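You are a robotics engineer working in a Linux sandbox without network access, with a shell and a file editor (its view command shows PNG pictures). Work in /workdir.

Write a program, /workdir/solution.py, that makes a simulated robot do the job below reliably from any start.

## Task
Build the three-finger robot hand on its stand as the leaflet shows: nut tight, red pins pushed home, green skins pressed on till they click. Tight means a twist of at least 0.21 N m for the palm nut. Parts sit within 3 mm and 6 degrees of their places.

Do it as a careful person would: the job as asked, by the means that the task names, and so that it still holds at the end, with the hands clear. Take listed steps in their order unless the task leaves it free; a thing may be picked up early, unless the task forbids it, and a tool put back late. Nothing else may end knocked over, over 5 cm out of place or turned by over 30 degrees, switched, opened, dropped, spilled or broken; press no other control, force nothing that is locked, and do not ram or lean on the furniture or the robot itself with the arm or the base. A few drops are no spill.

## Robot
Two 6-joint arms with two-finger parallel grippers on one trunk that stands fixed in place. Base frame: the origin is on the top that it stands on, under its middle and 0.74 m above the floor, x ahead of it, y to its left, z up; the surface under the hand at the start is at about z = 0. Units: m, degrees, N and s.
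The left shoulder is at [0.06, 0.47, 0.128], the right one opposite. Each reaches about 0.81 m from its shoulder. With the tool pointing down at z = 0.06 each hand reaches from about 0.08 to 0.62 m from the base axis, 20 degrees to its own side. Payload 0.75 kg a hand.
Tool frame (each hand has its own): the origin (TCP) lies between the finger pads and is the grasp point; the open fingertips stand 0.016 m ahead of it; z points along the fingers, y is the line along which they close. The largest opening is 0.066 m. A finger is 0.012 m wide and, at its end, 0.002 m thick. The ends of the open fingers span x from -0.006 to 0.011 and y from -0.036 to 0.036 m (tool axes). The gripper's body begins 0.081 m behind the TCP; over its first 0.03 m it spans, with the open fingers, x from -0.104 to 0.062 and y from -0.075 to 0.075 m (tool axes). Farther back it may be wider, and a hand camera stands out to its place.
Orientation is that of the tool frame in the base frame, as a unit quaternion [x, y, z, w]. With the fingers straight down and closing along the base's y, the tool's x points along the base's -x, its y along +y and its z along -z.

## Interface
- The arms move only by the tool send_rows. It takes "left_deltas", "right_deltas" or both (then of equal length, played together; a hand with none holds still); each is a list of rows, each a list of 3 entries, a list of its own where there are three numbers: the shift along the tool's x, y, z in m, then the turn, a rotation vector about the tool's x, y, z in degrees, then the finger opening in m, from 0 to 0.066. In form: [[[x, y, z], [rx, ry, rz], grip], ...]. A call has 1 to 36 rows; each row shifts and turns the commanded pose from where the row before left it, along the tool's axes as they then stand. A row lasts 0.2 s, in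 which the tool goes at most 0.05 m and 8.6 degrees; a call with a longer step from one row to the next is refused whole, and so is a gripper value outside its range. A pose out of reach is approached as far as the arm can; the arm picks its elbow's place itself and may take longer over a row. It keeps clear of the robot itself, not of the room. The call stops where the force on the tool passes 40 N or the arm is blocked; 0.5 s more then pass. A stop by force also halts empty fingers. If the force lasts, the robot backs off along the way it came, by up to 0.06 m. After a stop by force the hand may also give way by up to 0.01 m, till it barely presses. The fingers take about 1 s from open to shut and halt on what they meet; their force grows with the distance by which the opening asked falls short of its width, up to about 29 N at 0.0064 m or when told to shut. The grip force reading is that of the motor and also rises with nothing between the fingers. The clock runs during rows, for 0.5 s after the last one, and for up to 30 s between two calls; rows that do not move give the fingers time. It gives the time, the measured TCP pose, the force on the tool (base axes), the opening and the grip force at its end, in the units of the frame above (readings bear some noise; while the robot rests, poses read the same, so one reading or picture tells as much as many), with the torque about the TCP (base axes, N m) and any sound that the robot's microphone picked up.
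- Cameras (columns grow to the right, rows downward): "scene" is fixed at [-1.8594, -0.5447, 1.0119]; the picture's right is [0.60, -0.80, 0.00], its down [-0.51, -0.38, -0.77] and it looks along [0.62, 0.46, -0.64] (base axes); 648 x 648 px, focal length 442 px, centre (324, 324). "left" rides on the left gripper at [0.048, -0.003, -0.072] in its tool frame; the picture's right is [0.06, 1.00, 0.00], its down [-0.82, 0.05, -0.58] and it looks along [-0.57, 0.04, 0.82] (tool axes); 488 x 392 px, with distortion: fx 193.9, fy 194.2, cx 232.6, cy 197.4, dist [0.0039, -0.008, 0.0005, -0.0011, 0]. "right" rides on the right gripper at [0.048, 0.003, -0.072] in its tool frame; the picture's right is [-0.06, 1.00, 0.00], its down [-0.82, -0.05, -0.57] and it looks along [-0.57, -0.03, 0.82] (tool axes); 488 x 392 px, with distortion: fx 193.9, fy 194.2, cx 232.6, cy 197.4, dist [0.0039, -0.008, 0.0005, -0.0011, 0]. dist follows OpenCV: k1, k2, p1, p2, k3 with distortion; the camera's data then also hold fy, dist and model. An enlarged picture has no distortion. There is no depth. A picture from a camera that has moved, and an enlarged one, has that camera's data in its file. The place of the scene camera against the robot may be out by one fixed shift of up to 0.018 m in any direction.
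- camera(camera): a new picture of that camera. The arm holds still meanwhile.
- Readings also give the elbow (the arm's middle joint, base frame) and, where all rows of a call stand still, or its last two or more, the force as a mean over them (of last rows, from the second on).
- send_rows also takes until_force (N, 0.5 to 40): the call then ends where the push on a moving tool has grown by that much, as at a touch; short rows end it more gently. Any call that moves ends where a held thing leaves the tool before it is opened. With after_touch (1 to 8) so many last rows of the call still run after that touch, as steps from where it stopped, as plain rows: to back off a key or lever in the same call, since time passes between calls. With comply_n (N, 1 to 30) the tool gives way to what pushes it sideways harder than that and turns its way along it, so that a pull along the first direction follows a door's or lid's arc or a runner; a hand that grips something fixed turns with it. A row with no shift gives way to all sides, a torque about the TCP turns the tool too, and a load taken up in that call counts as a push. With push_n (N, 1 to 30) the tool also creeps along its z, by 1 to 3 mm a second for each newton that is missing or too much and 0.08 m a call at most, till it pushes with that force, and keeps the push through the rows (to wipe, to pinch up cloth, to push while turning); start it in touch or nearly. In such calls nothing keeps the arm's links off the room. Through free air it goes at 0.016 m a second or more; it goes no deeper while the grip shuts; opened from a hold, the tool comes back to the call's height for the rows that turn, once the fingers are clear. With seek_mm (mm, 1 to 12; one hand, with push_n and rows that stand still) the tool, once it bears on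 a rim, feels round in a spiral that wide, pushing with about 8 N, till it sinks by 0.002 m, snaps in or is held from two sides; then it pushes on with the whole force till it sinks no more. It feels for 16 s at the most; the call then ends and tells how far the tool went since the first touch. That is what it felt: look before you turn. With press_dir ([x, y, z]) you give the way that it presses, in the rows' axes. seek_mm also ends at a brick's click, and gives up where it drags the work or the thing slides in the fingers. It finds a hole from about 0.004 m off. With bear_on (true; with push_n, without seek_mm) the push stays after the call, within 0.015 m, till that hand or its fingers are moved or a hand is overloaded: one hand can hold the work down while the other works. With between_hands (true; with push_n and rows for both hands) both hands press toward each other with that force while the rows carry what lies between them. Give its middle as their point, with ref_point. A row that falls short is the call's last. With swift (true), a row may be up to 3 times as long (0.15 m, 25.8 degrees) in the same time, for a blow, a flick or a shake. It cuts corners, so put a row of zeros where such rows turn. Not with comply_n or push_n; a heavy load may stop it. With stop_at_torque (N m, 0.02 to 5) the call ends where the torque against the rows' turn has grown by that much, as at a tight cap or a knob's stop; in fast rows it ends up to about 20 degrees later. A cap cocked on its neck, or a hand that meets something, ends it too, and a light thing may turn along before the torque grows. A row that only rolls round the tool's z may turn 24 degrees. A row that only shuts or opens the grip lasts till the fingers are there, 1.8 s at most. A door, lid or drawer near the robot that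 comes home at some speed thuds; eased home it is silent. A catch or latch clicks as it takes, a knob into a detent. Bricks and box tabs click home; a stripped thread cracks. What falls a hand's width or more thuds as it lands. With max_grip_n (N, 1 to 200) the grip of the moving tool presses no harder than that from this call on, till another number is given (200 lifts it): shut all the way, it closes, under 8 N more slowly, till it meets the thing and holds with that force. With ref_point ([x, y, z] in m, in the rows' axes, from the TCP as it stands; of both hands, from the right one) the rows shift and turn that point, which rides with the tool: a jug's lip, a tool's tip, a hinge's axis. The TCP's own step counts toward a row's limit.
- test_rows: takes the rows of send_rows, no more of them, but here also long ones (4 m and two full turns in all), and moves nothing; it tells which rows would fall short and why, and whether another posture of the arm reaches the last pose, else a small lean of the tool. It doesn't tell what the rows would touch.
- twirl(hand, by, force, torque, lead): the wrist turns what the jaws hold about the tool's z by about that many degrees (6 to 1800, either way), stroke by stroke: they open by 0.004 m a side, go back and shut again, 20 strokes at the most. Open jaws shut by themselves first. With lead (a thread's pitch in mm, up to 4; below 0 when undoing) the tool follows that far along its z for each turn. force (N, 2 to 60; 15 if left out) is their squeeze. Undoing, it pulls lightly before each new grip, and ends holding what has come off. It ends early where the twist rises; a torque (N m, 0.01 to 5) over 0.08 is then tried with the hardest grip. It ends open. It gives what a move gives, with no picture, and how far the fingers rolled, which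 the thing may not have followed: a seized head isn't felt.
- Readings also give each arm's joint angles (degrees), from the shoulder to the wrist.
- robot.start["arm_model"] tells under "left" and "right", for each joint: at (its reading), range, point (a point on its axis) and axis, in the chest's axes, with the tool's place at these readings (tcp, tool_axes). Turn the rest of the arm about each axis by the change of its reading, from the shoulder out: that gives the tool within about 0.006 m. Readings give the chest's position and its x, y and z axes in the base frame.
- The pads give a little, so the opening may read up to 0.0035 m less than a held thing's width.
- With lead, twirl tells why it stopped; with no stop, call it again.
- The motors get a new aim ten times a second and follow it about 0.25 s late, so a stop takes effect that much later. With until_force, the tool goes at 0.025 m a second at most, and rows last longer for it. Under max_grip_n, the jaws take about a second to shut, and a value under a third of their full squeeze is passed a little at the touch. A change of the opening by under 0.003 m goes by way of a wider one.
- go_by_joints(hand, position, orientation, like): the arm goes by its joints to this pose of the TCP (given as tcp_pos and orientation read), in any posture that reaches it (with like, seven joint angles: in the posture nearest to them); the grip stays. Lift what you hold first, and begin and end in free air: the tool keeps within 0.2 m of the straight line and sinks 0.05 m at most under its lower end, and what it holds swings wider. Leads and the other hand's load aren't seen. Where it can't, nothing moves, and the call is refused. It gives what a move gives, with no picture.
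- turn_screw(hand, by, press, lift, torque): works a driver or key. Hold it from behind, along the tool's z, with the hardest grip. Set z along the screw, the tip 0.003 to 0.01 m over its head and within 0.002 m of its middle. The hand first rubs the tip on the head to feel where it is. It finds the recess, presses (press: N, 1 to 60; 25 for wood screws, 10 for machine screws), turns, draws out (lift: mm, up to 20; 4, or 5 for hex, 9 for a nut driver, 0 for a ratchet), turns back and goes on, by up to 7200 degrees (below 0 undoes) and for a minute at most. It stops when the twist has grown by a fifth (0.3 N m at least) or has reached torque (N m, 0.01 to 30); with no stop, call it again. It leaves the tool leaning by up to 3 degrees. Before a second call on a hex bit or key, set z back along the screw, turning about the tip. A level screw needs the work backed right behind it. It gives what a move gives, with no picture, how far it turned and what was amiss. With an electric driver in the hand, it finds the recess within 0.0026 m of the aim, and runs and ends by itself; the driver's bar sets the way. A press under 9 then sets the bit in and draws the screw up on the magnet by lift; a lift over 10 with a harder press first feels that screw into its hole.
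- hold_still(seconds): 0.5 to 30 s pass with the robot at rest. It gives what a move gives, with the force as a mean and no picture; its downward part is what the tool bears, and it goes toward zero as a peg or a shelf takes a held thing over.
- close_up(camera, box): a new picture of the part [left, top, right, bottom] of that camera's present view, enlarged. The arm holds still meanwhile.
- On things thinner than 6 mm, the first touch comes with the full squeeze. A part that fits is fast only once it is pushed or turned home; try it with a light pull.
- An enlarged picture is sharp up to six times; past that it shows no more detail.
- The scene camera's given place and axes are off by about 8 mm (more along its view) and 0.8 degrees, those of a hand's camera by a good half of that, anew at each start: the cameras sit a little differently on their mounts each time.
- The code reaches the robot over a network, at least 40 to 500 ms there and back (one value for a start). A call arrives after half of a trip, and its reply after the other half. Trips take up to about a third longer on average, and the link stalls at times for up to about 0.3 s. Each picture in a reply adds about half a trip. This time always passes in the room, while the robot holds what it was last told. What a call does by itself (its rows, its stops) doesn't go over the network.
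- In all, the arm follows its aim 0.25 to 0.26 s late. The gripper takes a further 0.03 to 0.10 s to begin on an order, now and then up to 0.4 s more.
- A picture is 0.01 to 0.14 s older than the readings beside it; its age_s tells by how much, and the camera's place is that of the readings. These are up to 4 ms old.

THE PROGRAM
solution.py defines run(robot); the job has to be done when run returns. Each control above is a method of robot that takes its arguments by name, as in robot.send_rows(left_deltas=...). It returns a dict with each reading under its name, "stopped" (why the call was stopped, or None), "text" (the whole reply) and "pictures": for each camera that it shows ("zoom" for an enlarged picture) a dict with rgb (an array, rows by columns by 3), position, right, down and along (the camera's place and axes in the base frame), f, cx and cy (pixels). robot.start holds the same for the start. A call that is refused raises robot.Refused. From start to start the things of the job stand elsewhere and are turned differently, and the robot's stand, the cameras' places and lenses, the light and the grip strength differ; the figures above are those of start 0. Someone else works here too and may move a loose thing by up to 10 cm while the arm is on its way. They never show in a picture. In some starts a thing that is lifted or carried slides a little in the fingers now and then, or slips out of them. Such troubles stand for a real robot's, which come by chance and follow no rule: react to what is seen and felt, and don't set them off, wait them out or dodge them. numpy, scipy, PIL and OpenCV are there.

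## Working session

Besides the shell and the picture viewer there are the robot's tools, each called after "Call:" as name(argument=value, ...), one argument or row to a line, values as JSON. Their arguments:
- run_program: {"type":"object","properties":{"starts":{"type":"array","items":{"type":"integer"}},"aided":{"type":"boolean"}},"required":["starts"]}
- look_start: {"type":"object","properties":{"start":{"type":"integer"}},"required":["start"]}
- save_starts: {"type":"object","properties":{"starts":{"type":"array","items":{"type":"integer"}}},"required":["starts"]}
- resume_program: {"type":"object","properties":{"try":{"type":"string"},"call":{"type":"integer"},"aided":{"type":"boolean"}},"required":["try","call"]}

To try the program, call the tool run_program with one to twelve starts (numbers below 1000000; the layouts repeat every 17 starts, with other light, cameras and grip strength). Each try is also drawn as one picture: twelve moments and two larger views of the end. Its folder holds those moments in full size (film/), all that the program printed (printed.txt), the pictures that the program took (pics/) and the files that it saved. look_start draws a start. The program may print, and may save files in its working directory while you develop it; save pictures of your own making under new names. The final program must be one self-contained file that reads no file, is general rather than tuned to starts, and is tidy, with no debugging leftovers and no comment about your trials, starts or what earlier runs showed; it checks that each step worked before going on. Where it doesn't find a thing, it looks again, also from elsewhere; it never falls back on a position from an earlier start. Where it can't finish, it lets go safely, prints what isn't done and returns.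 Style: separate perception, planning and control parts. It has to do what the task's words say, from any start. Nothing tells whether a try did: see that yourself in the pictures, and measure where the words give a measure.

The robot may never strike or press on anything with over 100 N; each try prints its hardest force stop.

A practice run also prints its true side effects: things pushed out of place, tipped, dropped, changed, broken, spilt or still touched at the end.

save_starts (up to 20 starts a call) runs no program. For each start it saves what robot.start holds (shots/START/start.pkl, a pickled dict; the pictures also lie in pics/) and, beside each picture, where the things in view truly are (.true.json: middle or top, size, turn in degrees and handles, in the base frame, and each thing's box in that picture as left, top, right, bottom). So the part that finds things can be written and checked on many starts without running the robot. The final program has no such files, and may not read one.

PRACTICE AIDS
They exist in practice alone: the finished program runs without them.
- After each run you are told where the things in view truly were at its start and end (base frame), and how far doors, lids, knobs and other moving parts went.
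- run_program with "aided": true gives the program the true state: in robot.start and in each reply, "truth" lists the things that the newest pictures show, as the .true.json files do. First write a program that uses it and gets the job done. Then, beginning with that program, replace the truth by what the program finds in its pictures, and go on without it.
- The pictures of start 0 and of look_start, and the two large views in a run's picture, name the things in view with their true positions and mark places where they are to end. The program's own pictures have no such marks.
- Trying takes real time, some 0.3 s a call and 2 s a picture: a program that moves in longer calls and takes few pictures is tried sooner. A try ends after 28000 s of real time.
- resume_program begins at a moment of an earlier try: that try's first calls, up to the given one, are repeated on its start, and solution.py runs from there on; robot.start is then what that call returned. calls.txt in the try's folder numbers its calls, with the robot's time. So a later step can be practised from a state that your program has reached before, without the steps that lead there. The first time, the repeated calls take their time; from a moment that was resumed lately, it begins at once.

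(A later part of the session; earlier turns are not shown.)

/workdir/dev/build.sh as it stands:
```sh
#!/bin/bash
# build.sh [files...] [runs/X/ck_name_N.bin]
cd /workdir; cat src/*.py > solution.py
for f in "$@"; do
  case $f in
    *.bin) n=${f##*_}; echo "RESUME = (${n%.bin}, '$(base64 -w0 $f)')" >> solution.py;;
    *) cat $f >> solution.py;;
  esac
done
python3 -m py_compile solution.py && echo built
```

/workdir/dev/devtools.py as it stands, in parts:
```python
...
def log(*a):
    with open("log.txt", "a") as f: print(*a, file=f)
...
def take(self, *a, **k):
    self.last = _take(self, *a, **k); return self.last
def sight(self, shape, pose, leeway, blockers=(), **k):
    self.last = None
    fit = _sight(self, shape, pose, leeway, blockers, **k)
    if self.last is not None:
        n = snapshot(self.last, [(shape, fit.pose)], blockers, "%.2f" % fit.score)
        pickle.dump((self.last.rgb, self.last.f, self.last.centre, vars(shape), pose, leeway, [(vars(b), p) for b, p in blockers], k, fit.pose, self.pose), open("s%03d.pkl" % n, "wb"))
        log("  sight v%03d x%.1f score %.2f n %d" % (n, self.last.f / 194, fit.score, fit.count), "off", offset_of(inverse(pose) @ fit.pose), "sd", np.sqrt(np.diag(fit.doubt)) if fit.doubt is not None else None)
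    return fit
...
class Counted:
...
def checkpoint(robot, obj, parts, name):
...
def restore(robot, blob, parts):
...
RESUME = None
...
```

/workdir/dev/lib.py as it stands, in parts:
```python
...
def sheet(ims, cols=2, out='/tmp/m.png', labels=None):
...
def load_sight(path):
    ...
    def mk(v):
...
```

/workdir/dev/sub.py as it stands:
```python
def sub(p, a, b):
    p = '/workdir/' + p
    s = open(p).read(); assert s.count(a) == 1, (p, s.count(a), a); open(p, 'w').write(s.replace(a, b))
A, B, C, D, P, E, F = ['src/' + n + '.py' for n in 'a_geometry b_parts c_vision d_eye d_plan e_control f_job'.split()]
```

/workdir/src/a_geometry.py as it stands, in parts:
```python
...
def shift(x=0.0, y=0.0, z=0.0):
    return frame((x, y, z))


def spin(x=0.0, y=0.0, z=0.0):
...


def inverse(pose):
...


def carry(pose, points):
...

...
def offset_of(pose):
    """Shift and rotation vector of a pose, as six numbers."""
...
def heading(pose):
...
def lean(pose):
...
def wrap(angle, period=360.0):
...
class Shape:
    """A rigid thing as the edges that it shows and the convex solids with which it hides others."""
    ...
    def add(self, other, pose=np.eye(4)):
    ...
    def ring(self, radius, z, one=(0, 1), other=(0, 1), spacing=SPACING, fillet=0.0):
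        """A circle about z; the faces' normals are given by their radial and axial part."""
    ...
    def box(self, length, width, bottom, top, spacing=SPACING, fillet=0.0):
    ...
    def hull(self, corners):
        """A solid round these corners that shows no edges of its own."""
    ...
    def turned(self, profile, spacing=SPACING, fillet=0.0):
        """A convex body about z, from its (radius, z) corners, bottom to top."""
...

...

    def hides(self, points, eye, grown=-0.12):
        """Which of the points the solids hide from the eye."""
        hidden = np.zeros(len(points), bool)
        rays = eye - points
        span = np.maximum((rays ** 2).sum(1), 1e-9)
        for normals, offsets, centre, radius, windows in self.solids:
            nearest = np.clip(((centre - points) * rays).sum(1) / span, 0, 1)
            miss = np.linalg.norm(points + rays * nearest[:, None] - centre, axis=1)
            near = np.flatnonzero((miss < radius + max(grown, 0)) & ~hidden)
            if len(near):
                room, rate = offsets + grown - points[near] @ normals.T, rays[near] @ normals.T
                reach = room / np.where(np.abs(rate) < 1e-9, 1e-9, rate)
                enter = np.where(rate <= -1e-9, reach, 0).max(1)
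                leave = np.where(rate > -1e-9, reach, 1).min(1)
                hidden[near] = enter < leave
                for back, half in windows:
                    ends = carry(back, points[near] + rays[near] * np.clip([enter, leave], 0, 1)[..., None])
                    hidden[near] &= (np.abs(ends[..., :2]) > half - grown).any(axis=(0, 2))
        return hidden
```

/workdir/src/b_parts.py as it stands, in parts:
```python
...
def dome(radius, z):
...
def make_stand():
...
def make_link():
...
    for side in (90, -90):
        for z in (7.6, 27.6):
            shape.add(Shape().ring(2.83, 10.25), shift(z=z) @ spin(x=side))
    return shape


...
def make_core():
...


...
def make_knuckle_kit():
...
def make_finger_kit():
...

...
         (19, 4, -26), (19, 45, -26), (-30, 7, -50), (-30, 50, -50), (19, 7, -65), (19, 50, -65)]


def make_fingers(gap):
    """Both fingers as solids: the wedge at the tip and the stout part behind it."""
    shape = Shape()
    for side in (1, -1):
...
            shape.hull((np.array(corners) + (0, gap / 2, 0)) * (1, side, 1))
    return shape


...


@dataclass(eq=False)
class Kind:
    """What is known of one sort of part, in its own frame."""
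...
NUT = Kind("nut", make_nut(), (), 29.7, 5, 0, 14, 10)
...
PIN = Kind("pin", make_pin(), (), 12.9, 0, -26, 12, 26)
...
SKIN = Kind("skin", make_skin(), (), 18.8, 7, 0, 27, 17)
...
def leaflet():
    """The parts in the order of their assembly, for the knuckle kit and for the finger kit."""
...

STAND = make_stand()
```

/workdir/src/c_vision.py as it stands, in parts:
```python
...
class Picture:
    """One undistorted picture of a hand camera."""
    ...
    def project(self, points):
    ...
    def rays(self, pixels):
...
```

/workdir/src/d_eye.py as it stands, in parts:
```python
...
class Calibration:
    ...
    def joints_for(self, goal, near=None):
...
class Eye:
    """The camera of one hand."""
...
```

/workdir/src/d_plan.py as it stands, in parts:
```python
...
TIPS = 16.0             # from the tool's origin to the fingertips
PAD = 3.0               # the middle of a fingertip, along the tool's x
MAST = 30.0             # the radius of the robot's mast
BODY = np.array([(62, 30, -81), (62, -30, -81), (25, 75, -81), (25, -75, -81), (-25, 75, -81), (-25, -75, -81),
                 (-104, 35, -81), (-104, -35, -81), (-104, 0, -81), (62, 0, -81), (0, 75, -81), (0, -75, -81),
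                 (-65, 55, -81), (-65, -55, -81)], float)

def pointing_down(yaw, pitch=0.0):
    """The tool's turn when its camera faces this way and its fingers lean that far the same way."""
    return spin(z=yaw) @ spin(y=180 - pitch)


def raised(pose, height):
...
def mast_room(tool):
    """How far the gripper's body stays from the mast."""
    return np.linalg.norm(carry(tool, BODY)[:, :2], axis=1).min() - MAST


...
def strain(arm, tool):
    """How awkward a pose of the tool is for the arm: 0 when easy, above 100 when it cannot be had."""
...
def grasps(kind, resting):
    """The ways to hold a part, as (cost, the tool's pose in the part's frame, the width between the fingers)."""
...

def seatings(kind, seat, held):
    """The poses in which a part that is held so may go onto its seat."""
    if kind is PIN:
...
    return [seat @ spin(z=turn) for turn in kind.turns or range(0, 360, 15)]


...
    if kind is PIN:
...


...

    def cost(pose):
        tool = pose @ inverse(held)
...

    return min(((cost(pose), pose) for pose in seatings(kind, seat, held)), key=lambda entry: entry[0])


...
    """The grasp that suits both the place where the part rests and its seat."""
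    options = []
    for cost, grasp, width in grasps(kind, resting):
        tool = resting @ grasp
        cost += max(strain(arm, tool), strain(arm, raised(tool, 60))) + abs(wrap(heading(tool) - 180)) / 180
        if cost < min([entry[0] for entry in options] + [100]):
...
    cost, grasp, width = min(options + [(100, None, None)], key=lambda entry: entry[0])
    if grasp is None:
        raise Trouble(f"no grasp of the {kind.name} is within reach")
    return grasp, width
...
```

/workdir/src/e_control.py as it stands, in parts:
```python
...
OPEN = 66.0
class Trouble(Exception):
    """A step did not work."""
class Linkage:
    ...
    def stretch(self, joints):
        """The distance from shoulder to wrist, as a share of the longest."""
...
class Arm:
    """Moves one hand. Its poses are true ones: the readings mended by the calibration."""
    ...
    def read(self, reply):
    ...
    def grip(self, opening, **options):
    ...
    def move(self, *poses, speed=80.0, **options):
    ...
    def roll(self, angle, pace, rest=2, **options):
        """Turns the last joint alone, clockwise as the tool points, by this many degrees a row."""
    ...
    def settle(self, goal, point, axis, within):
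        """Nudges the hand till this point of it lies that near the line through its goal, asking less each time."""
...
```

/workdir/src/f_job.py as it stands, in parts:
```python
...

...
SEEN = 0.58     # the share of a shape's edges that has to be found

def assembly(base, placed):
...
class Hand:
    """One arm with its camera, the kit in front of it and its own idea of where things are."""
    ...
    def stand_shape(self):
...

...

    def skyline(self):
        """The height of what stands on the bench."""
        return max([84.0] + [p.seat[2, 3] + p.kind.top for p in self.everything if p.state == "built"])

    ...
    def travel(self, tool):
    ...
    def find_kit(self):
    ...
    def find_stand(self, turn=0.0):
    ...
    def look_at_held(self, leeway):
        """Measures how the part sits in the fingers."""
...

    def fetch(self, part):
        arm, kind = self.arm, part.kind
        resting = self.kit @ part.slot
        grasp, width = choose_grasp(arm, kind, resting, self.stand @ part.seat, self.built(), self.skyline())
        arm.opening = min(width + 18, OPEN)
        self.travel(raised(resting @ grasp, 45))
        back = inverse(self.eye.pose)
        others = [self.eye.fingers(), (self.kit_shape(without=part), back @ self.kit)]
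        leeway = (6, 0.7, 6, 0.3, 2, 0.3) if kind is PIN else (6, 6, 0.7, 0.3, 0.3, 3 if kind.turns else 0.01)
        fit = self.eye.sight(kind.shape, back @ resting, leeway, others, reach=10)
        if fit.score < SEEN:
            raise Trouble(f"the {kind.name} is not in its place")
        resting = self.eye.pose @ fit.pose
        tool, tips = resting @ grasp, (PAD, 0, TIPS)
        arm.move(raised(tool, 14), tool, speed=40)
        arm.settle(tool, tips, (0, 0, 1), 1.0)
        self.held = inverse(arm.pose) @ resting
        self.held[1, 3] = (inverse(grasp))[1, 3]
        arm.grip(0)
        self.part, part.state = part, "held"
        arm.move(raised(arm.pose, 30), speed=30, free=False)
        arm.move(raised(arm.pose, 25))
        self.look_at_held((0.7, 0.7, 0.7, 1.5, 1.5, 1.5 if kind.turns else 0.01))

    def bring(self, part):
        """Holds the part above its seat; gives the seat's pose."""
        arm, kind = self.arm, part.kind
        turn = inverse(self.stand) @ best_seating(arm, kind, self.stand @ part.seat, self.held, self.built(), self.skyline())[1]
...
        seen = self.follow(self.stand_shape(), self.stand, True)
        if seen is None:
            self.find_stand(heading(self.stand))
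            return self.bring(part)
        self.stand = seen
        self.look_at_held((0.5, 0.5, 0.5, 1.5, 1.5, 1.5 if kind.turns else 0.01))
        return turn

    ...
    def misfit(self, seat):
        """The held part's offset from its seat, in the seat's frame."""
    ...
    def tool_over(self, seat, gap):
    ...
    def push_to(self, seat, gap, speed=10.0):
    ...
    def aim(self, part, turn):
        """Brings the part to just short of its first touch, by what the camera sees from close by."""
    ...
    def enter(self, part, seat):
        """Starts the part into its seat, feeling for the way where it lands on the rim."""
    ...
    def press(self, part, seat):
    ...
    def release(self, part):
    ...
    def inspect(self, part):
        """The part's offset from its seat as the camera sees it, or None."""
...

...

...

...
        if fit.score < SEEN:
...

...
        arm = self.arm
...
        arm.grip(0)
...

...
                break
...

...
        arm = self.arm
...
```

```bash
cd /workdir
python3 - <<'EOF'
exec(open('dev/sub.py').read())
sub(A,'''    def hides(self, points''','''    def clearance(self, points):
        """How far the nearest of the points stays from the solids, roughly."""
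        return min((points @ normals.T - offsets).max(1).min() for normals, offsets, *_ in self.solids)

    def hides(self, points''')
sub(B,"shape = Shape().box(21.8, 19.8, 0, 45.7, fillet=0.4).ring(4.36, 45.7)","shape = Shape().box(21.8, 19.8, 0, 45.7, fillet=0.4).ring(4.36, 45.7).box(11.5, 9.8, -21, 0)")
sub(B,"    return Shape().turned([(9.42, 0), (9.42, 8.8), (8.9, 9.6)]).turned([(5.97, 9.6)] + dome(5.97, 21.3))",
"    shape = Shape().turned([(3, -9), (4, -8), (4, 0)]).turned([(9.42, 0), (9.42, 8.8), (8.9, 9.6)])\n    return shape.turned([(5.97, 9.6)] + dome(5.97, 21.3))")
s=open(B).read()
i=s.index("def make_fingers(gap)"); j=s.index("@dataclass(eq=False)\nclass Kind")
s=s[:i]+'''WEDGE = [(-2, 0, 16), (8, 0, 16), (-2, 2, 16), (8, 2, 16), (-16, 4, -24), (-16, 20, -24), (16.4, 4, -24), (16.4, 20, -24)]
STOUT = [(-12, 3, -12), (13.5, 3, -12), (-12, 14, -12), (13.5, 14, -12), (14, 33, -15), (-12, 33, -15),
         (19, 4, -26), (19, 45, -26), (-30, 7, -50), (-30, 50, -50), (19, 7, -65), (19, 50, -65)]


def make_fingers(gap):
    """Both fingers as solids: the wedge at the tip and the stout part behind it."""
    shape = Shape()
    for side in (1, -1):
        for corners in (WEDGE, STOUT):
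            shape.hull((np.array(corners) + (0, gap / 2, 0)) * (1, side, 1))
    return shape


def finger_points(gap):
    """Points all through the stout parts of both fingers."""
    corners = np.array(STOUT) + (0, gap / 2, 0)
    one, other = np.triu_indices(len(corners), 1)
    points = np.concatenate([corners[one] + share * (corners[other] - corners[one]) for share in np.linspace(0, 1, 9)])
    return np.concatenate([points, points * (1, -1, 1)])


'''+s[j:]
open(B,'w').write(s)
s=open(P).read()
i=s.index("def seatings(")
s=s[:i]+'''def seatings(kind, seat, held):
    """The poses in which a part that is held so may go onto its seat."""
    if kind is PIN:
        up, level = -held[2, :3], seat[2, :3]
        upright = np.degrees(np.arctan2(level[1], level[0]) - np.arctan2(up[1], up[0]))
        return [seat @ spin(z=upright + turn) for turn in range(-40, 41, 5)]
    return [seat @ spin(z=turn) for turn in kind.turns or range(0, 360, 15)]


def hovering(kind, seat, skyline):
    """Where a part waits, clear of all that is built, before it goes onto its seat."""
    if kind is PIN:
        return raised(seat @ shift(z=kind.plunge + 9), 25)
    return raised(seat, max(skyline + 10 - seat[2, 3] - kind.foot, kind.plunge + 15))


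def best_seating(arm, kind, seat, held, built, skyline):
    """Of those poses, the easiest for the arm, with its cost."""
    fingers = finger_points(kind.width + 8)

    def cost(pose):
        tool = pose @ inverse(held)
        room = built.clearance(carry(tool, fingers))
        reach = max(strain(arm, tool), strain(arm, hovering(kind, pose, skyline) @ inverse(held)))
        return reach + max(0, 8 - room) + abs(wrap(heading(tool) - 180)) / 120 + (180 - lean(tool)) / 40

    return min(((cost(pose), pose) for pose in seatings(kind, seat, held)), key=lambda entry: entry[0])


def choose_grasp(arm, kind, resting, seat, built, skyline):
    """The grasp that suits both the place where the part rests and its seat."""
    options = []
    for cost, grasp, width in grasps(kind, resting):
        tool = resting @ grasp
        cost += max(strain(arm, tool), strain(arm, raised(tool, 60))) + abs(wrap(heading(tool) - 180)) / 180
        if cost < min([entry[0] for entry in options] + [100]):
            options.append((cost + best_seating(arm, kind, seat, inverse(grasp), built, skyline)[0], grasp, width))
    cost, grasp, width = min(options + [(100, None, None)], key=lambda entry: entry[0])
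    if grasp is None:
        raise Trouble(f"no grasp of the {kind.name} is within reach")
    return grasp, width


def stroke_ends(arm):
    """How far the hand can turn back and on about its own axis, clear of the mast and of the joint's ends."""
    def free(angle):
        return abs(arm.joints[5] + angle * arm.linkage.handedness) < 165 and mast_room(arm.pose @ spin(z=angle)) > 10

    back = on = 0
    while free(back - 5):
        back -= 5
    while free(on + 5):
        on += 5
    return back, on
'''
open(P,'w').write(s)
s=open(F).read()
i=s.index("    def hover(self"); j=s.index("    def fetch(")
s=s[:i]+s[j:]
s=s.replace("self.stand @ part.seat, self.hover(part))\n        arm.opening","self.stand @ part.seat, self.built(), self.skyline())\n        arm.opening")
s=s.replace('''self.stand @ part.seat, self.held, self.hover(part))[1]
        self.travel(raised(self.stand @ turn @ inverse(self.held), self.hover(part)))''','''self.stand @ part.seat, self.held, self.built(), self.skyline())[1]
        self.travel(hovering(kind, self.stand @ turn, self.skyline()) @ inverse(self.held))''')
s=s.replace('''    def skyline(self)''','''    def built(self):
        return Shape().add(self.stand_shape(), self.stand)

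    def skyline(self)''')
s+='''
    def retire(self):
        """Takes the hand out of the way, to its own side."""
        self.arm.opening = OPEN
        self.travel(shift(220, 330 * self.sense, 260) @ pointing_down(-40 * self.sense))

    # ---- the nut ----

    def nut_height(self, seat, height):
        fit = self.eye.sight(NUT.shape, inverse(self.eye.pose) @ raised(seat, height), (1, 1, 3, 0.3, 0.3, 0.01),
                             [self.eye.fingers()], reach=4)
        if fit.score < SEEN:
            raise Trouble("the nut is not on the stud")
        return (inverse(seat) @ self.eye.pose @ fit.pose)[2, 3]

    def regrip_nut(self, seat, height):
        """Lets go, turns back and grips the nut again; gives its height over its seat."""
        arm = self.arm
        arm.grip(NUT.width + 8)
        arm.roll(stroke_ends(arm)[0], 24, rest=3)
        height = self.nut_height(seat, height)
        tool = arm.pose
        tool[:3, 3] = carry(seat, (0, 0, height + NUT.tips + 1 + TIPS))
        arm.move(tool)
        arm.settle(tool, (0, 0, TIPS), (0, 0, 1), 0.6)
        arm.grip(0)
        return height

    def tighten(self):
        """Turns on in small steps till the twist is there or the fingers slip; gives the greatest twist."""
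        twists = [0.0, 0.0]
        for _ in range(min(20, stroke_ends(self.arm)[1] // 2)):
            self.arm.roll(2.5, 1.25, rest=3)
            twists.append(-self.arm.twist - WRIST_DRAG)
            if np.mean(twists[-3:]) > 1.35 * TIGHT:
                break
        return np.convolve(twists + [0.0], np.ones(3) / 3, "valid").max()

    def screw_down(self, seat, height):
        """Runs the held nut down the stud, stroke by stroke, and tightens it."""
        arm = self.arm
        for _ in range(24):
            if height < 1.2 or stroke_ends(arm)[1] < 30:
                pass
            if not arm.roll(max(stroke_ends(arm)[1], 5), 12 if height > 1.3 else 4, stop_at_torque=0.15):
                twist = self.tighten()
                if twist > 1.15 * TIGHT and height < 1.3:
                    return twist
            height = self.regrip_nut(seat, height)
        raise Trouble("the nut does not get tight")
'''
s=s.replace('''            if height < 1.2 or stroke_ends(arm)[1] < 30:
                pass
''','')
s=s.replace("SEEN = 0.58","TIGHT = 0.21        # N m\nWRIST_DRAG = 0.06   # N m of the twist that is read go into the wrist's own friction\nSEEN = 0.58")
open(F,'w').write(s)
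EOF
cat > dev/exp.py <<'EOF'

def put(h, part):
    log("PART", part.kind.name)
    h.fetch(part)
    log("HELD", offset_of(h.held), h.arm.gap, h.arm.reply[h.arm.side + "_grasp_force"])
    turn = h.bring(part)
    for attempt in range(3):
        seat = h.aim(part, turn)
        log("AIMED", h.misfit(seat), "lean %.0f" % (180 - lean(h.arm.pose)), "room %.1f" % h.built().clearance(carry(h.tool_over(seat, 0), finger_points(h.arm.gap))))
        if part.kind is NUT:
            gap = h.push_to(seat, 3, 8)
            h.arm.move(h.arm.pose, free=False)
            log("TWIST", h.screw_down(seat, gap))
            break
        ok = h.enter(part, seat)
        log("ENTER", ok, h.misfit(seat), h.arm.force)
        if ok:
            ok = h.press(part, seat)
            log("PRESS", ok, h.misfit(seat), h.arm.force)
            if part.kind in (PIN, SKIN): ok = True
        if ok: break
        h.arm.move(h.tool_over(seat, part.kind.plunge + 12), speed=20, free=False)
        h.look_at_held((0.7, 0.7, 0.7, 1.5, 1.5, 1.5 if part.kind.turns else 0.01))
    else:
        raise Trouble("no go")
    h.release(part)
    log("INSPECT", h.inspect(part))

def look_across(h, target, dist, ahead):
    """camera level, looking along heading `ahead` at target"""
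    return shift(*target) @ pointing_down(ahead, 72) @ shift(-48 + dist * np.tan(np.radians(15)), 0, 72 - dist)

def main(robot):
    palm, digits = leaflet()
    parts = palm + digits
    robot = Counted(robot, RESUME[0])
    L, R = restore(robot, RESUME[1], parts)
    L.board, R.board = make_knuckle_kit(), make_finger_kit()
    nut = palm[4]
    if nut.state != "built":
        log("TWIST", L.tighten())
        L.release(nut)
        log("INSPECT", L.inspect(nut))
        L.retire()
        R.find_kit()
        R.stand = L.stand
        R.find_stand(heading(L.stand))
        checkpoint(robot, (L, R), parts, "right")
    for part in digits:
        if part.state != "built":
            put(R, part)
            checkpoint(robot, (L, R), parts, part.kind.name)
    R.retire()
EOF
dev/build.sh dev/devtools.py dev/exp.py runs/017_start1/ck_nutstop_236.bin
cat > /tmp/t.py <<'EOF'
exec(open('/workdir/dev/lib.py').read())
import time
st=pickle.load(open('/workdir/shots/1/start.pkl','rb'))
class Rb: start=st
arm=Arm(Rb,'right')
palm,digits=leaflet()
for sx,sy,yaw in ((159,-57,15),(135,-10,-11),(210,-67,27),(140,-10,-32),(200,0,0)):
  stand=shift(sx,sy)@spin(z=yaw); kit=shift(120,-265)@spin(z=-90)
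  for p in palm: p.state='built'
  for p in digits: p.state='kit'
  out=[]
  for p in digits:
    t=time.time()
    built=Shape().add(assembly(STAND,[(q.kind.shape,q.seat) for q in palm+digits if q.state=='built']),stand)
    sky=max(q.seat[2,3]+q.kind.top for q in palm+digits if q.state=='built')
    try:
      g,w=choose_grasp(arm,p.kind,kit@p.slot,stand@p.seat,built,sky)
      c,pose=best_seating(arm,p.kind,stand@p.seat,inverse(g),built,sky); tool=pose@g
      out.append('%s c%.1f l%.0f r%.0f m%.0f'%(p.kind.name[:2],c,180-lean(tool),built.clearance(carry(tool,finger_points(w+8))),mast_room(tool)))
    except Trouble as e: out.append(p.kind.name+' NONE')
    p.state='built'
  print(sx,sy,yaw,' | '.join(out),'%.1fs'%(time.time()-t))
EOF
python3 /tmp/t.py
```

```text
built
159 -57 15 li c0.1 l0 r55 m105 | li c0.4 l0 r16 m34 | li c0.1 l0 r16 m82 | pi c20.1 l23 r-7 m67 | pi c15.9 l29 r-7 m41 | pi c6.3 l29 r4 m109 | co c0.0 l0 r31 m108 | co c0.0 l0 r31 m43 | co c0.0 l0 r16 m80 | sk c0.0 l0 r22 m108 | sk c0.0 l0 r23 m43 | sk c0.0 l0 r18 m80 1.8s
135 -10 -11 li c0.1 l0 r55 m84 | li c4.1 l0 r16 m37 | li c1.3 l0 r16 m21 | pin NONE | pin NONE | pi c6.1 l29 r4 m34 | co c0.0 l0 r31 m82 | co c1.4 l10 r17 m22 | co c0.1 l0 r17 m28 | sk c0.0 l0 r22 m82 | sk c1.6 l10 r19 m22 | sk c0.1 l0 r19 m28 1.9s
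210 -67 27 li c0.5 l0 r55 m149 | li c0.5 l0 r16 m76 | li c0.0 l0 r16 m137 | pi c16.3 l29 r-7 m96 | pi c5.4 l29 r4 m44 | pi c6.3 l29 r4 m169 | co c0.0 l0 r31 m157 | co c0.0 l0 r31 m92 | co c0.0 l0 r19 m137 | sk c0.0 l0 r22 m157 | sk c0.0 l0 r22 m92 | sk c0.0 l0 r20 m137 1.4s
140 -10 -32 li c0.5 l0 r55 m67 | li c1.7 l10 r19 m36 | li c1.0 l0 r16 m23 | pi c20.6 l24 r-1 m110 | pin NONE | pi c11.6 l37 r4 m3 | co c0.0 l0 r31 m84 | co c0.9 l10 r15 m37 | co c1.0 l0 r19 m23 | sk c0.0 l0 r22 m84 | sk c0.9 l10 r23 m30 | sk c1.0 l0 r20 m23 3.9s
200 0 0 li c1.0 l10 r53 m133 | li c1.0 l20 r21 m60 | li c0.3 l0 r16 m89 | pin NONE | pi c15.0 l24 r-1 m37 | pi c6.2 l29 r4 m100 | co c0.4 l10 r29 m128 | co c2.0 l10 r13 m70 | co c0.0 l0 r17 m92 | sk c0.6 l10 r23 m130 | sk c0.8 l20 r20 m60 | sk c0.0 l0 r19 m92 2.0s
```

```bash
cd /workdir && python3 - <<'EOF'
import json
for s in range(17):
    t={x['name']:x for x in json.load(open(f'shots/{s}/pics/000_scene.true.json'))['things']}
    a=t['palm stand']; l=t.get('robot hand leaflet')
    print(s,[round(v*1000) for v in a['centre'][:2]],a['yaw']+90, end=' | ')
EOF
cat > dev/exp2.py <<'EOF'

def look_across(target, dist, ahead, pitch=72):
    return shift(*target) @ pointing_down(ahead, pitch) @ shift(-48 + dist * np.tan(np.radians(12)), 0, 72 - dist)
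def main(robot):
    palm, digits = leaflet(); parts = palm + digits
    robot = Counted(robot)
    L = Hand(robot, "left", palm, make_knuckle_kit(), parts)
    R = Hand(robot, "right", digits, make_finger_kit(), parts)
    L.find_kit(); L.find_stand(); R.find_kit(); R.find_stand()
    L.arm.opening = 13
    L.arm.travel(shift(200, 110, 190) @ pointing_down(0), 150)
    R.arm.travel(look_across((200, 110, 240), 260, 80), 220)
    shots = []
    for yaw in (-10, 170, 80, -100, 35):
        L.arm.travel(shift(200, 110, 190) @ pointing_down(yaw), 150)
        R.arm.read(L.arm.reply)
        back = inverse(R.eye.pose)
        pic = R.eye.take(carry(back, np.array([(200 + x, 110, 250 + z) for x in (-100, 100) for z in (-85, 85)], float)))
        shots.append((pic.rgb, pic.f, pic.centre, back @ L.arm.pose, L.arm.gap))
    L.retire()
    R.arm.travel(look_across((0, 0, 160), 250, 125), 220)
    back = inverse(R.eye.pose)
    pic = R.eye.take(carry(back, np.array([(x, x, 160 + z) for x in (-70, 70) for z in (-160, 160)], float)))
    shots.append((pic.rgb, pic.f, pic.centre, back, 0))
    pickle.dump(shots, open("shots.pkl", "wb"))
    arm = R.arm
    for yaw in (0, 45, 90, 135, 180):
        arm.travel(shift(190, 0, 170) @ pointing_down(yaw), 170)
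        d = arm.linkage.pose(arm.joints)[:3, :3].T @ np.array([-0.005, 0, 0])
        r = robot.test_rows(right_deltas=[[d.tolist(), [0, 0, 0], 0.013]] * 34)
        log("TEST", yaw, arm.linkage.pose(arm.joints)[:3, 3], r["text"][:500])
EOF
dev/build.sh dev/devtools.py dev/exp2.py
```

```text
0 [183, -51] 8.0 | 1 [159, -57] 15.0 | 2 [197, -37] 23.0 | 3 [140, -10] -11.0 | 4 [135, -40] -2.0 | 5 [192, -32] 16.0 | 6 [144, -24] 1.0 | 7 [208, -26] -28.0 | 8 [167, -10] 7.0 | 9 [172, -10] -21.0 | 10 [177, -67] 5.0 | 11 [148, -42] 27.0 | 12 [158, -47] 22.0 | 13 [156, -22] -32.0 | 14 [142, -37] 0.0 | 15 [152, -42] -24.0 | 16 [195, -25] 21.0 | built
```

Call:
run_program(
  starts=[2],
  aided=true,
)

```text
start 2: the program ran to its end; ended at 146 s after 45 calls; force stops 0; side effects: none; picture: runs/019_start2/film.png
truly, at the start (base frame, m): palm stand middle [0.197, -0.037, 0.042], turned -67.0 degrees; palm cover middle [0.132, 0.238, 0.019], turned -94.0 degrees; knuckle middle [0.034, 0.273, 0.028], turned -94.0 degrees; finger link middle [0.225, -0.216, 0.042], turned -94.0 degrees; hinge pin middle [0.168, -0.212, 0.014], turned -94.0 degrees; knuckle middle [0.03, 0.207, 0.028], turned -94.0 degrees; finger link middle [0.22, -0.278, 0.042], turned -94.0 degrees; hinge pin middle [0.164, -0.274, 0.014], turned -94.0 degrees; knuckle middle [0.026, 0.141, 0.028], turned -94.0 degrees; finger link middle [0.216, -0.34, 0.042], turned -94.0 degrees; hinge pin middle [0.159, -0.336, 0.014], turned -94.0 degrees; backdrop cloth middle [0.324, 0.408, 0.02], its own corners [[0.223, 0.483, 0.005], [0.269, 0.387, 0.001], [0.374, 0.317, 0.001], [0.364, 0.528, 0.001]], 28% lying open; finger kit board middle [0.141, -0.272, 0.015], turned -94.0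 degrees; robot hand leaflet middle [0.459, -0.072, 0.133], turned -88.0 degrees
truly, at the end (base frame, m): palm stand middle [0.197, -0.037, 0.042], turned -67.0 degrees; palm cover middle [0.132, 0.238, 0.019], turned -94.0 degrees; knuckle middle [0.034, 0.273, 0.028], turned -94.0 degrees; finger link middle [0.225, -0.216, 0.042], turned -94.0 degrees; hinge pin middle [0.168, -0.212, 0.014], turned -94.0 degrees; sensor core middle [0.113, -0.208, 0.026], turned -94.0 degrees; knuckle middle [0.03, 0.207, 0.028], turned -94.0 degrees; finger link middle [0.22, -0.278, 0.042], turned -94.0 degrees; hinge pin middle [0.164, -0.274, 0.014], turned -94.0 degrees; sensor core middle [0.109, -0.27, 0.026], turned -94.0 degrees; knuckle middle [0.026, 0.141, 0.028], turned -94.0 degrees; finger link middle [0.216, -0.34, 0.042], turned -94.0 degrees; sensor core middle [0.104, -0.332, 0.026], turned -94.0 degrees; palm nut middle [0.142, 0.131, 0.014], turned -94.0 degrees; fingertip skin middle [0.06, -0.329, 0.02], turned -94.0 degrees; backdrop cloth middle [0.324, 0.408, 0.02], its own corners [[0.223, 0.483, 0.005], [0.269, 0.387, 0.001], [0.374, 0.317, 0.001], [0.364, 0.528, 0.001]], 28% lying open
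```

```bash
cd /workdir; grep -v -E "^    t|sight|CALL" runs/019*/log.txt | cut -c1-600; cat > /tmp/t.py <<'EOF'
exec(open('/workdir/dev/lib.py').read())
shots=pickle.load(open(glob.glob('/workdir/runs/019*/shots.pkl')[0],'rb'))
ims=[]
for k,(rgb,f,c,T,gap) in enumerate(shots):
    pic=Picture(dict(rgb=rgb,f=f,cx=c[0]+.5,cy=c[1]+.5))
    im=np.clip(255*(rgb/255.)**0.55,0,255).astype(np.uint8); im=cv2.resize(im,None,fx=1.4,fy=1.4,interpolation=cv2.INTER_CUBIC)
    if k<5:
        P=np.array(WEDGE+STOUT,float)+(0,gap/2,0); P=np.r_[P,P*(1,-1,1)]
        sets=[(P,(0,255,0)),(BODY,(255,0,0))]
    else: sets=[(np.array([(r*0.82,r*0.57,z) for r in (-30,0,30) for z in range(0,350,50)]),(255,0,0))]
    for P,col in sets:
        for u,v in (pic.project(carry(T,P))+.5)*1.4-.5: cv2.circle(im,(int(u),int(v)),2,col,-1)
    ims.append(im[::-1,::-1])
sheet(ims,2)
EOF
python3 /tmp/t.py
```

```text
  search v001 score 0.80 n 1479 [ 75.76 193.26   4.86  -2.76  -0.25 -96.23] 1.0s
  search v004 score 0.93 n 684 [200.11 -31.45  -0.53  -0.1   -0.05  23.66] 1.7s
  search v005 score 0.81 n 1741 [ 141.38 -261.2    -1.29    1.19    0.48  -91.7 ] 1.5s
  search v008 score 0.88 n 669 [190.49 -36.53  -0.08   0.5   -0.39  23.29] 2.2s
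TEST 0 [189.8   6.1 171.4] right hand would fall short: row 34 (row 34: the arm would meet the robot's body; short by 0.005 m and 0.0 degrees; no clear posture reaches the last pose from here; it does with the tool turned by [0.0, 15.0, 1.0] degrees about the base axes)
TEST 45 [195.    4.6 165.6] every row is in reach
TEST 90 [191.7   5.5 168.7] right hand would fall short: row 31, 32, 33, 34 (row 31: the arm would meet the robot's body; short by 0.004 m and 0.0 degrees; no clear posture reaches the last pose from here)
TEST 135 [195.3   6.8 171.2] every row is in reach
TEST 180 [190.    5.6 165.9] right hand would fall short: row 25, 26, 27, 28, 29, 30, 31, 32, 33, 34 (row 25: the arm would meet the robot's body; short by 0.004 m and 0.0 degrees; no clear posture reaches the last pose from here; it does with the tool turned by [30.0, 1.0, 1.0] degrees about the base axes)
```

View /tmp/m.png

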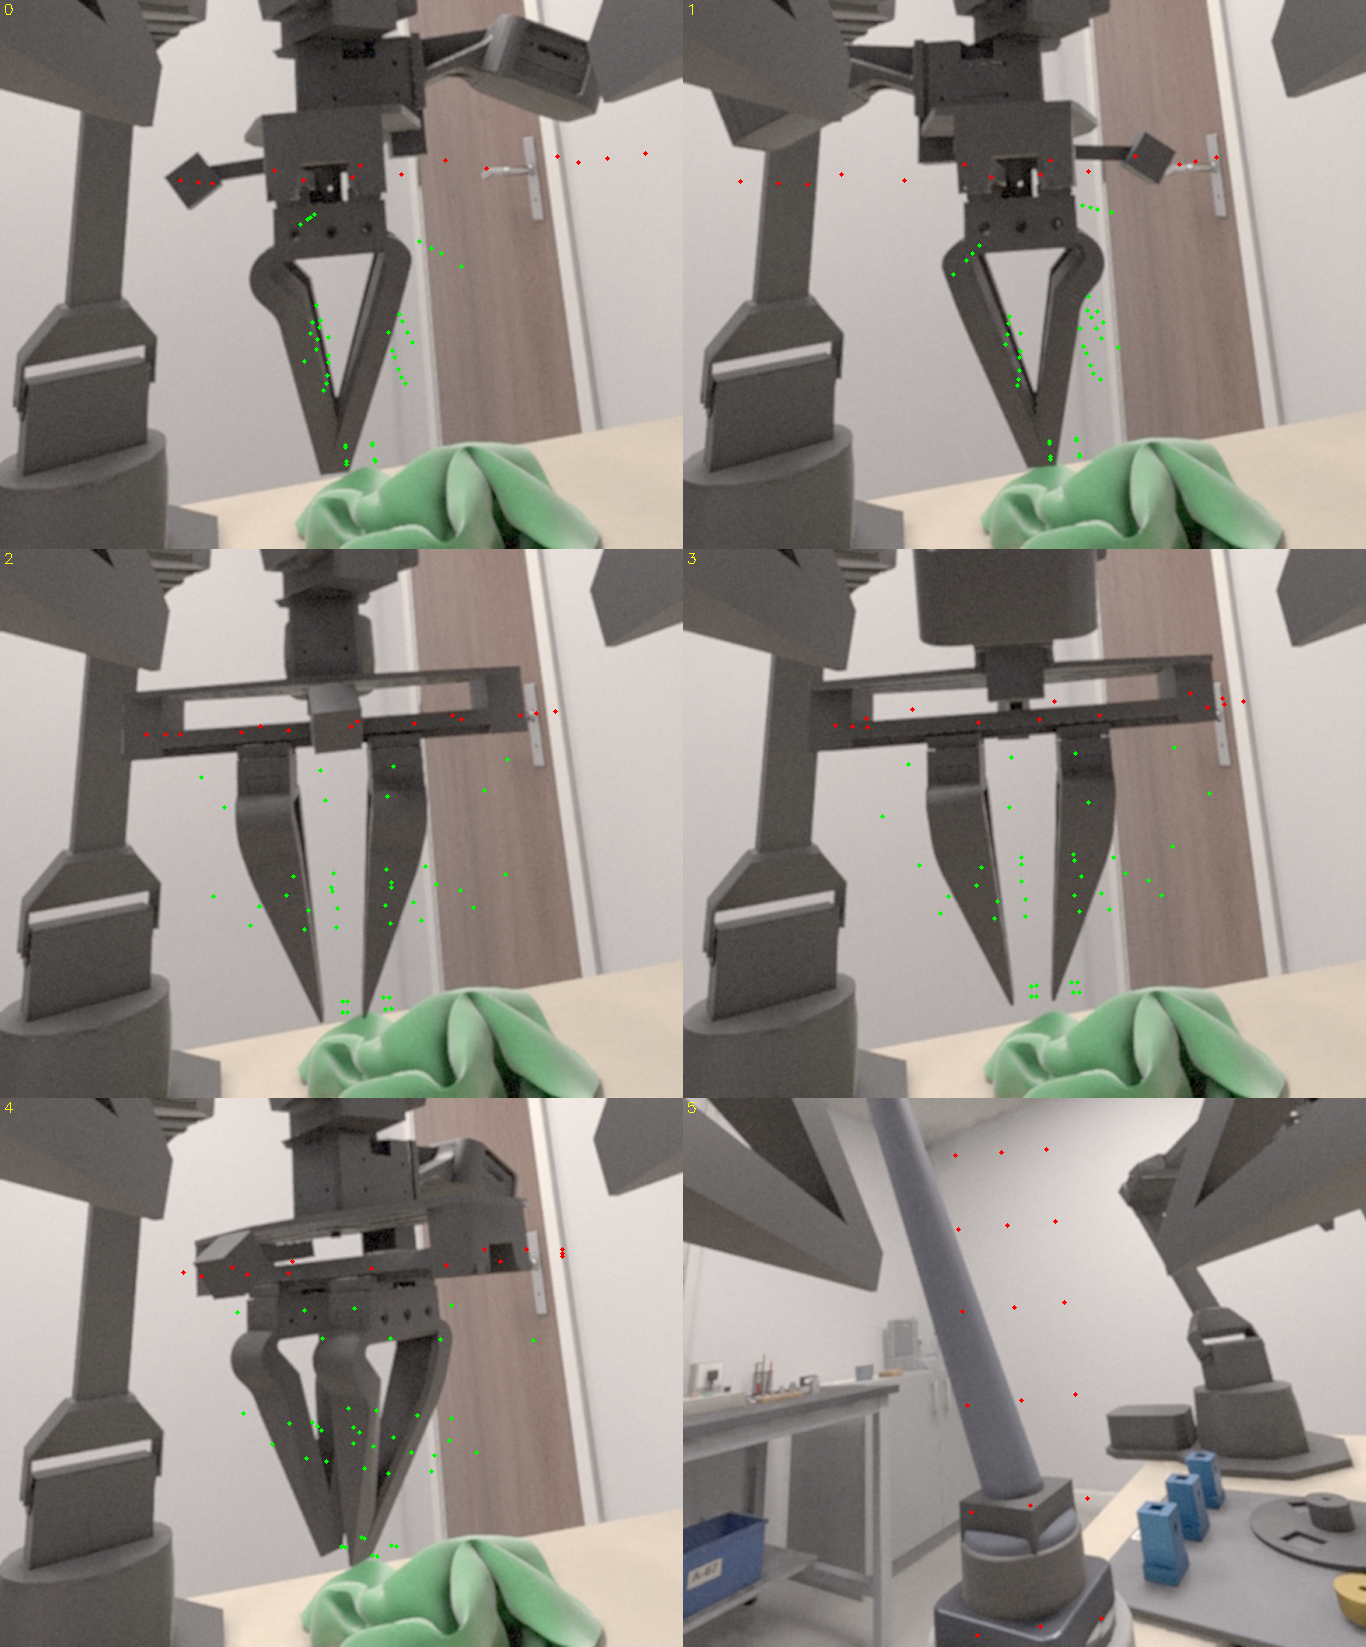

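```bash
cd /workdir
python3 - <<'EOF'
exec(open('dev/sub.py').read())
s=open(B).read()
i=s.index("WEDGE = "); j=s.index("@dataclass(eq=False)\nclass Kind")
s=s[:i]+'''def slab(xs, ys, zs):
    return [(x, y, z) for x in xs for y in ys for z in zs]


WEDGE = slab((-2, 8), (0, 2), [16]) + slab((-19.5, 22.5), (4.5, 26), [-38]) + slab((-27, 26), (6.5, 28), [-63])
LOBE = slab((20, 30), (5, 27), [-44]) + slab((20, 33), (6, 28), [-54]) + slab((20, 29), (6.5, 28), [-66])
BODY = np.array(slab((-17, 23), (-75, -40, 0, 40, 75), (-81, -105)) + slab((45, 62), (-9, 9), (-70, -90))
                + slab((-60, -82, -104), (-32, 0, 32), (-100, -140)), float)


def make_fingers(gap):
    """Both fingers as solids."""
    shape = Shape()
    for side in (1, -1):
        for corners in (WEDGE, LOBE):
            shape.hull((np.array(corners) + (0, gap / 2, 0)) * (1, side, 1))
    return shape


def finger_points(gap):
    """Points all through both fingers, bar their ends."""
    corners = np.array(WEDGE) + (0, gap / 2, 0)
    one, other = np.triu_indices(len(corners), 1)
    points = np.concatenate([corners[one] + share * (corners[other] - corners[one]) for share in np.linspace(0, 1, 13)])
    points = np.concatenate([points[points[:, 2] < 4], np.array(LOBE) + (0, gap / 2, 0)])
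    return np.concatenate([points, points * (1, -1, 1)])


def make_mast():
    """The robot's own mast, which leans back from its foot."""
    shape = Shape().turned([(60, 0), (60, 30), (48, 70), (36, 115)])
    return shape.add(Shape().turned([(22, 0), (22, 600)]), shift(-18, 0, 100) @ spin(y=-16.7))


'''+s[j:]
s=s.replace("STAND = make_stand()","STAND, MAST = make_stand(), make_mast()")
open(B,'w').write(s)
s=open(P).read()
i=s.index("MAST = 30.0"); j=s.index("\n\ndef pointing_down")
s=s[:i]+s[j:]
s=s.replace("np.linalg.norm(carry(tool, BODY)[:, :2], axis=1).min() - MAST","MAST.clearance(carry(tool, BODY))")
open(P,'w').write(s)
EOF
cat > /tmp/t.py <<'EOF'
exec(open('/workdir/dev/lib.py').read())
st=pickle.load(open('/workdir/shots/1/start.pkl','rb'))
class Rb: start=st
arm=Arm(Rb,'right')
print('wrist-tcp',np.linalg.norm(arm.linkage.points[4]-arm.linkage.tool[:3,3]), arm.linkage.points[:2], arm.linkage.limits)
palm,digits=leaflet()
for p in palm+digits[:3]: p.state='built'
lay=[(183,-51,8),(159,-57,15),(197,-37,23),(140,-10,-11),(135,-40,-2),(192,-32,16),(144,-24,1),(208,-26,-28),(167,-10,7),(172,-10,-21),(177,-67,5),(148,-42,27),(158,-47,22),(156,-22,-32),(142,-37,0),(152,-42,-24),(195,-25,21)]
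rest=shift(0,0,0)@spin(x=90)
def grasp(pitch,back=6.8):
    level = spin(z=heading(rest @ spin(y=90)))
    return inverse(rest)@shift(*carry(rest, (0, 0, back))) @ level @ shift(z=-3) @ pointing_down(0, pitch) @ shift(-PAD, 0, -TIPS)
built0=assembly(STAND,[(q.kind.shape,q.seat) for q in palm+digits if q.state=='built'])
for pitch in (5,10,14,18,22):
  for back in (6.8,9):
    g=grasp(pitch,back); pose=seatings(PIN,digits[3].seat,inverse(g))[8]
    print(pitch,back,[round(built0.clearance(carry(pose@shift(z=d)@g,finger_points(13))),1) for d in (0,4,8)],end='; ')
print()
for sx,sy,yaw in lay:
  stand=shift(sx,sy)@spin(z=yaw); out=[]
  for pitch in (8,14,20):
    g=grasp(pitch,8); pose=seatings(PIN,stand@digits[3].seat,inverse(g))[8]
    for d in (30,):
      q=arm.calibration.joints_for(pose@shift(z=d)@g); out.append('%.3f'%arm.linkage.stretch(q) if q is not None else ' -   ')
  g=grasp(18,8); pose=seatings(PIN,stand@digits[4].seat,inverse(g))[8]
  print(sx,sy,yaw,out,'mast pin1 %.0f'%mast_room(pose@shift(z=33)@g), 'j6', [int(q[5]) if (q:=arm.calibration.joints_for(seatings(PIN,stand@digits[k].seat,inverse(g))[8]@g)) is not None else None for k in (3,4,5)])
# occluder check
ims=[]
for side in ('left',):
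    e=Eye(Rb,Arm(Rb,side)); pic=e.lens; sh,T=e.fingers()
    px=np.stack(np.meshgrid(np.arange(488),np.arange(392)),-1); hid=sh.hides(carry(inverse(T),400*pic.rays(px).reshape(-1,3)),inverse(T)[:3,3],0.4).reshape(392,488)
    im=pic.rgb.copy(); im[cv2.Canny(hid.astype(np.uint8)*255,50,100)>0]=(255,0,0); ims.append(im[::-1,::-1])
pic, shape, pose, leeway, bl, k, fitted, cam = load_sight('/workdir/runs/016_start1/s035.pkl')
sh=make_fingers(29.3);T=bl[0][1];hid=sh.hides(carry(inverse(T),400*pic.rays(px).reshape(-1,3)),inverse(T)[:3,3],0.4).reshape(392,488)
im=pic.rgb.copy(); im[cv2.Canny(hid.astype(np.uint8)*255,50,100)>0]=(255,0,0); ims.append(im[::-1,::-1])
sheet(ims,2)
EOF
python3 /tmp/t.py
```

```text
wrist-tcp 199.8046295767343 [[  60.19 -469.88   80.  ]
 [  60.19 -469.88  128.  ]] [[-175.  175.]
 [-104.   70.]
 [   2.  178.]
 [-175.  175.]
 [-105.  126.]
 [-175.  175.]]
5 6.8 [np.float64(-2.2), np.float64(-1.2), np.float64(-0.1)]; 5 9 [np.float64(-1.5), np.float64(-0.6), np.float64(0.4)]; 10 6.8 [np.float64(-1.4), np.float64(0.1), np.float64(3.5)]; 10 9 [np.float64(-0.5), np.float64(1.8), np.float64(5.5)]; 14 6.8 [np.float64(0.1), np.float64(3.8), np.float64(7.6)]; 14 9 [np.float64(2.1), np.float64(5.9), np.float64(8.3)]; 18 6.8 [np.float64(2.1), np.float64(6.1), np.float64(7.8)]; 18 9 [np.float64(4.3), np.float64(8.3), np.float64(8.4)]; 22 6.8 [np.float64(3.2), np.float64(7.2), np.float64(7.7)]; 22 9 [np.float64(5.4), np.float64(7.8), np.float64(8.8)]; 
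183 -51 8 ['0.898', '0.929', '0.958'] mast pin1 38 j6 [155, 55, -104]
159 -57 15 ['0.879', '0.909', '0.937'] mast pin1 38 j6 [152, 51, -108]
197 -37 23 ['0.923', '0.949', '0.974'] mast pin1 44 j6 [142, 35, -117]
140 -10 -11 ['0.933', '0.967', '0.999'] mast pin1 3 j6 [176, 79, -76]
135 -40 -2 ['0.892', '0.925', '0.957'] mast pin1 5 j6 [169, 72, -87]
192 -32 16 ['0.931', '0.959', '0.987'] mast pin1 38 j6 [148, 44, -110]
144 -24 1 ['0.922', '0.955', '0.986'] mast pin1 14 j6 [166, 68, -90]
208 -26 -28 ['0.926', '0.960', '0.992'] mast pin1 41 j6 [-175, 86, -66]
167 -10 7 ['0.954', '0.986', ' -   '] mast pin1 30 j6 [158, 58, -98]
172 -10 -21 ['0.937', '0.971', ' -   '] mast pin1 16 j6 [-177, 84, -68]
177 -67 5 ['0.871', '0.902', '0.931'] mast pin1 38 j6 [158, 60, -101]
148 -42 27 ['0.896', '0.923', '0.949'] mast pin1 41 j6 [144, 38, -116]
158 -47 22 ['0.893', '0.921', '0.948'] mast pin1 38 j6 [147, 43, -113]
156 -22 -32 ['0.896', '0.929', '0.960'] mast pin1 16 j6 [-167, 95, -53]
142 -37 0 ['0.901', '0.933', '0.964'] mast pin1 9 j6 [166, 69, -90]
152 -42 -24 ['0.876', '0.909', '0.940'] mast pin1 16 j6 [-174, 90, -64]
195 -25 21 ['0.941', '0.968', '0.994'] mast pin1 38 j6 [143, 38, -114]
```

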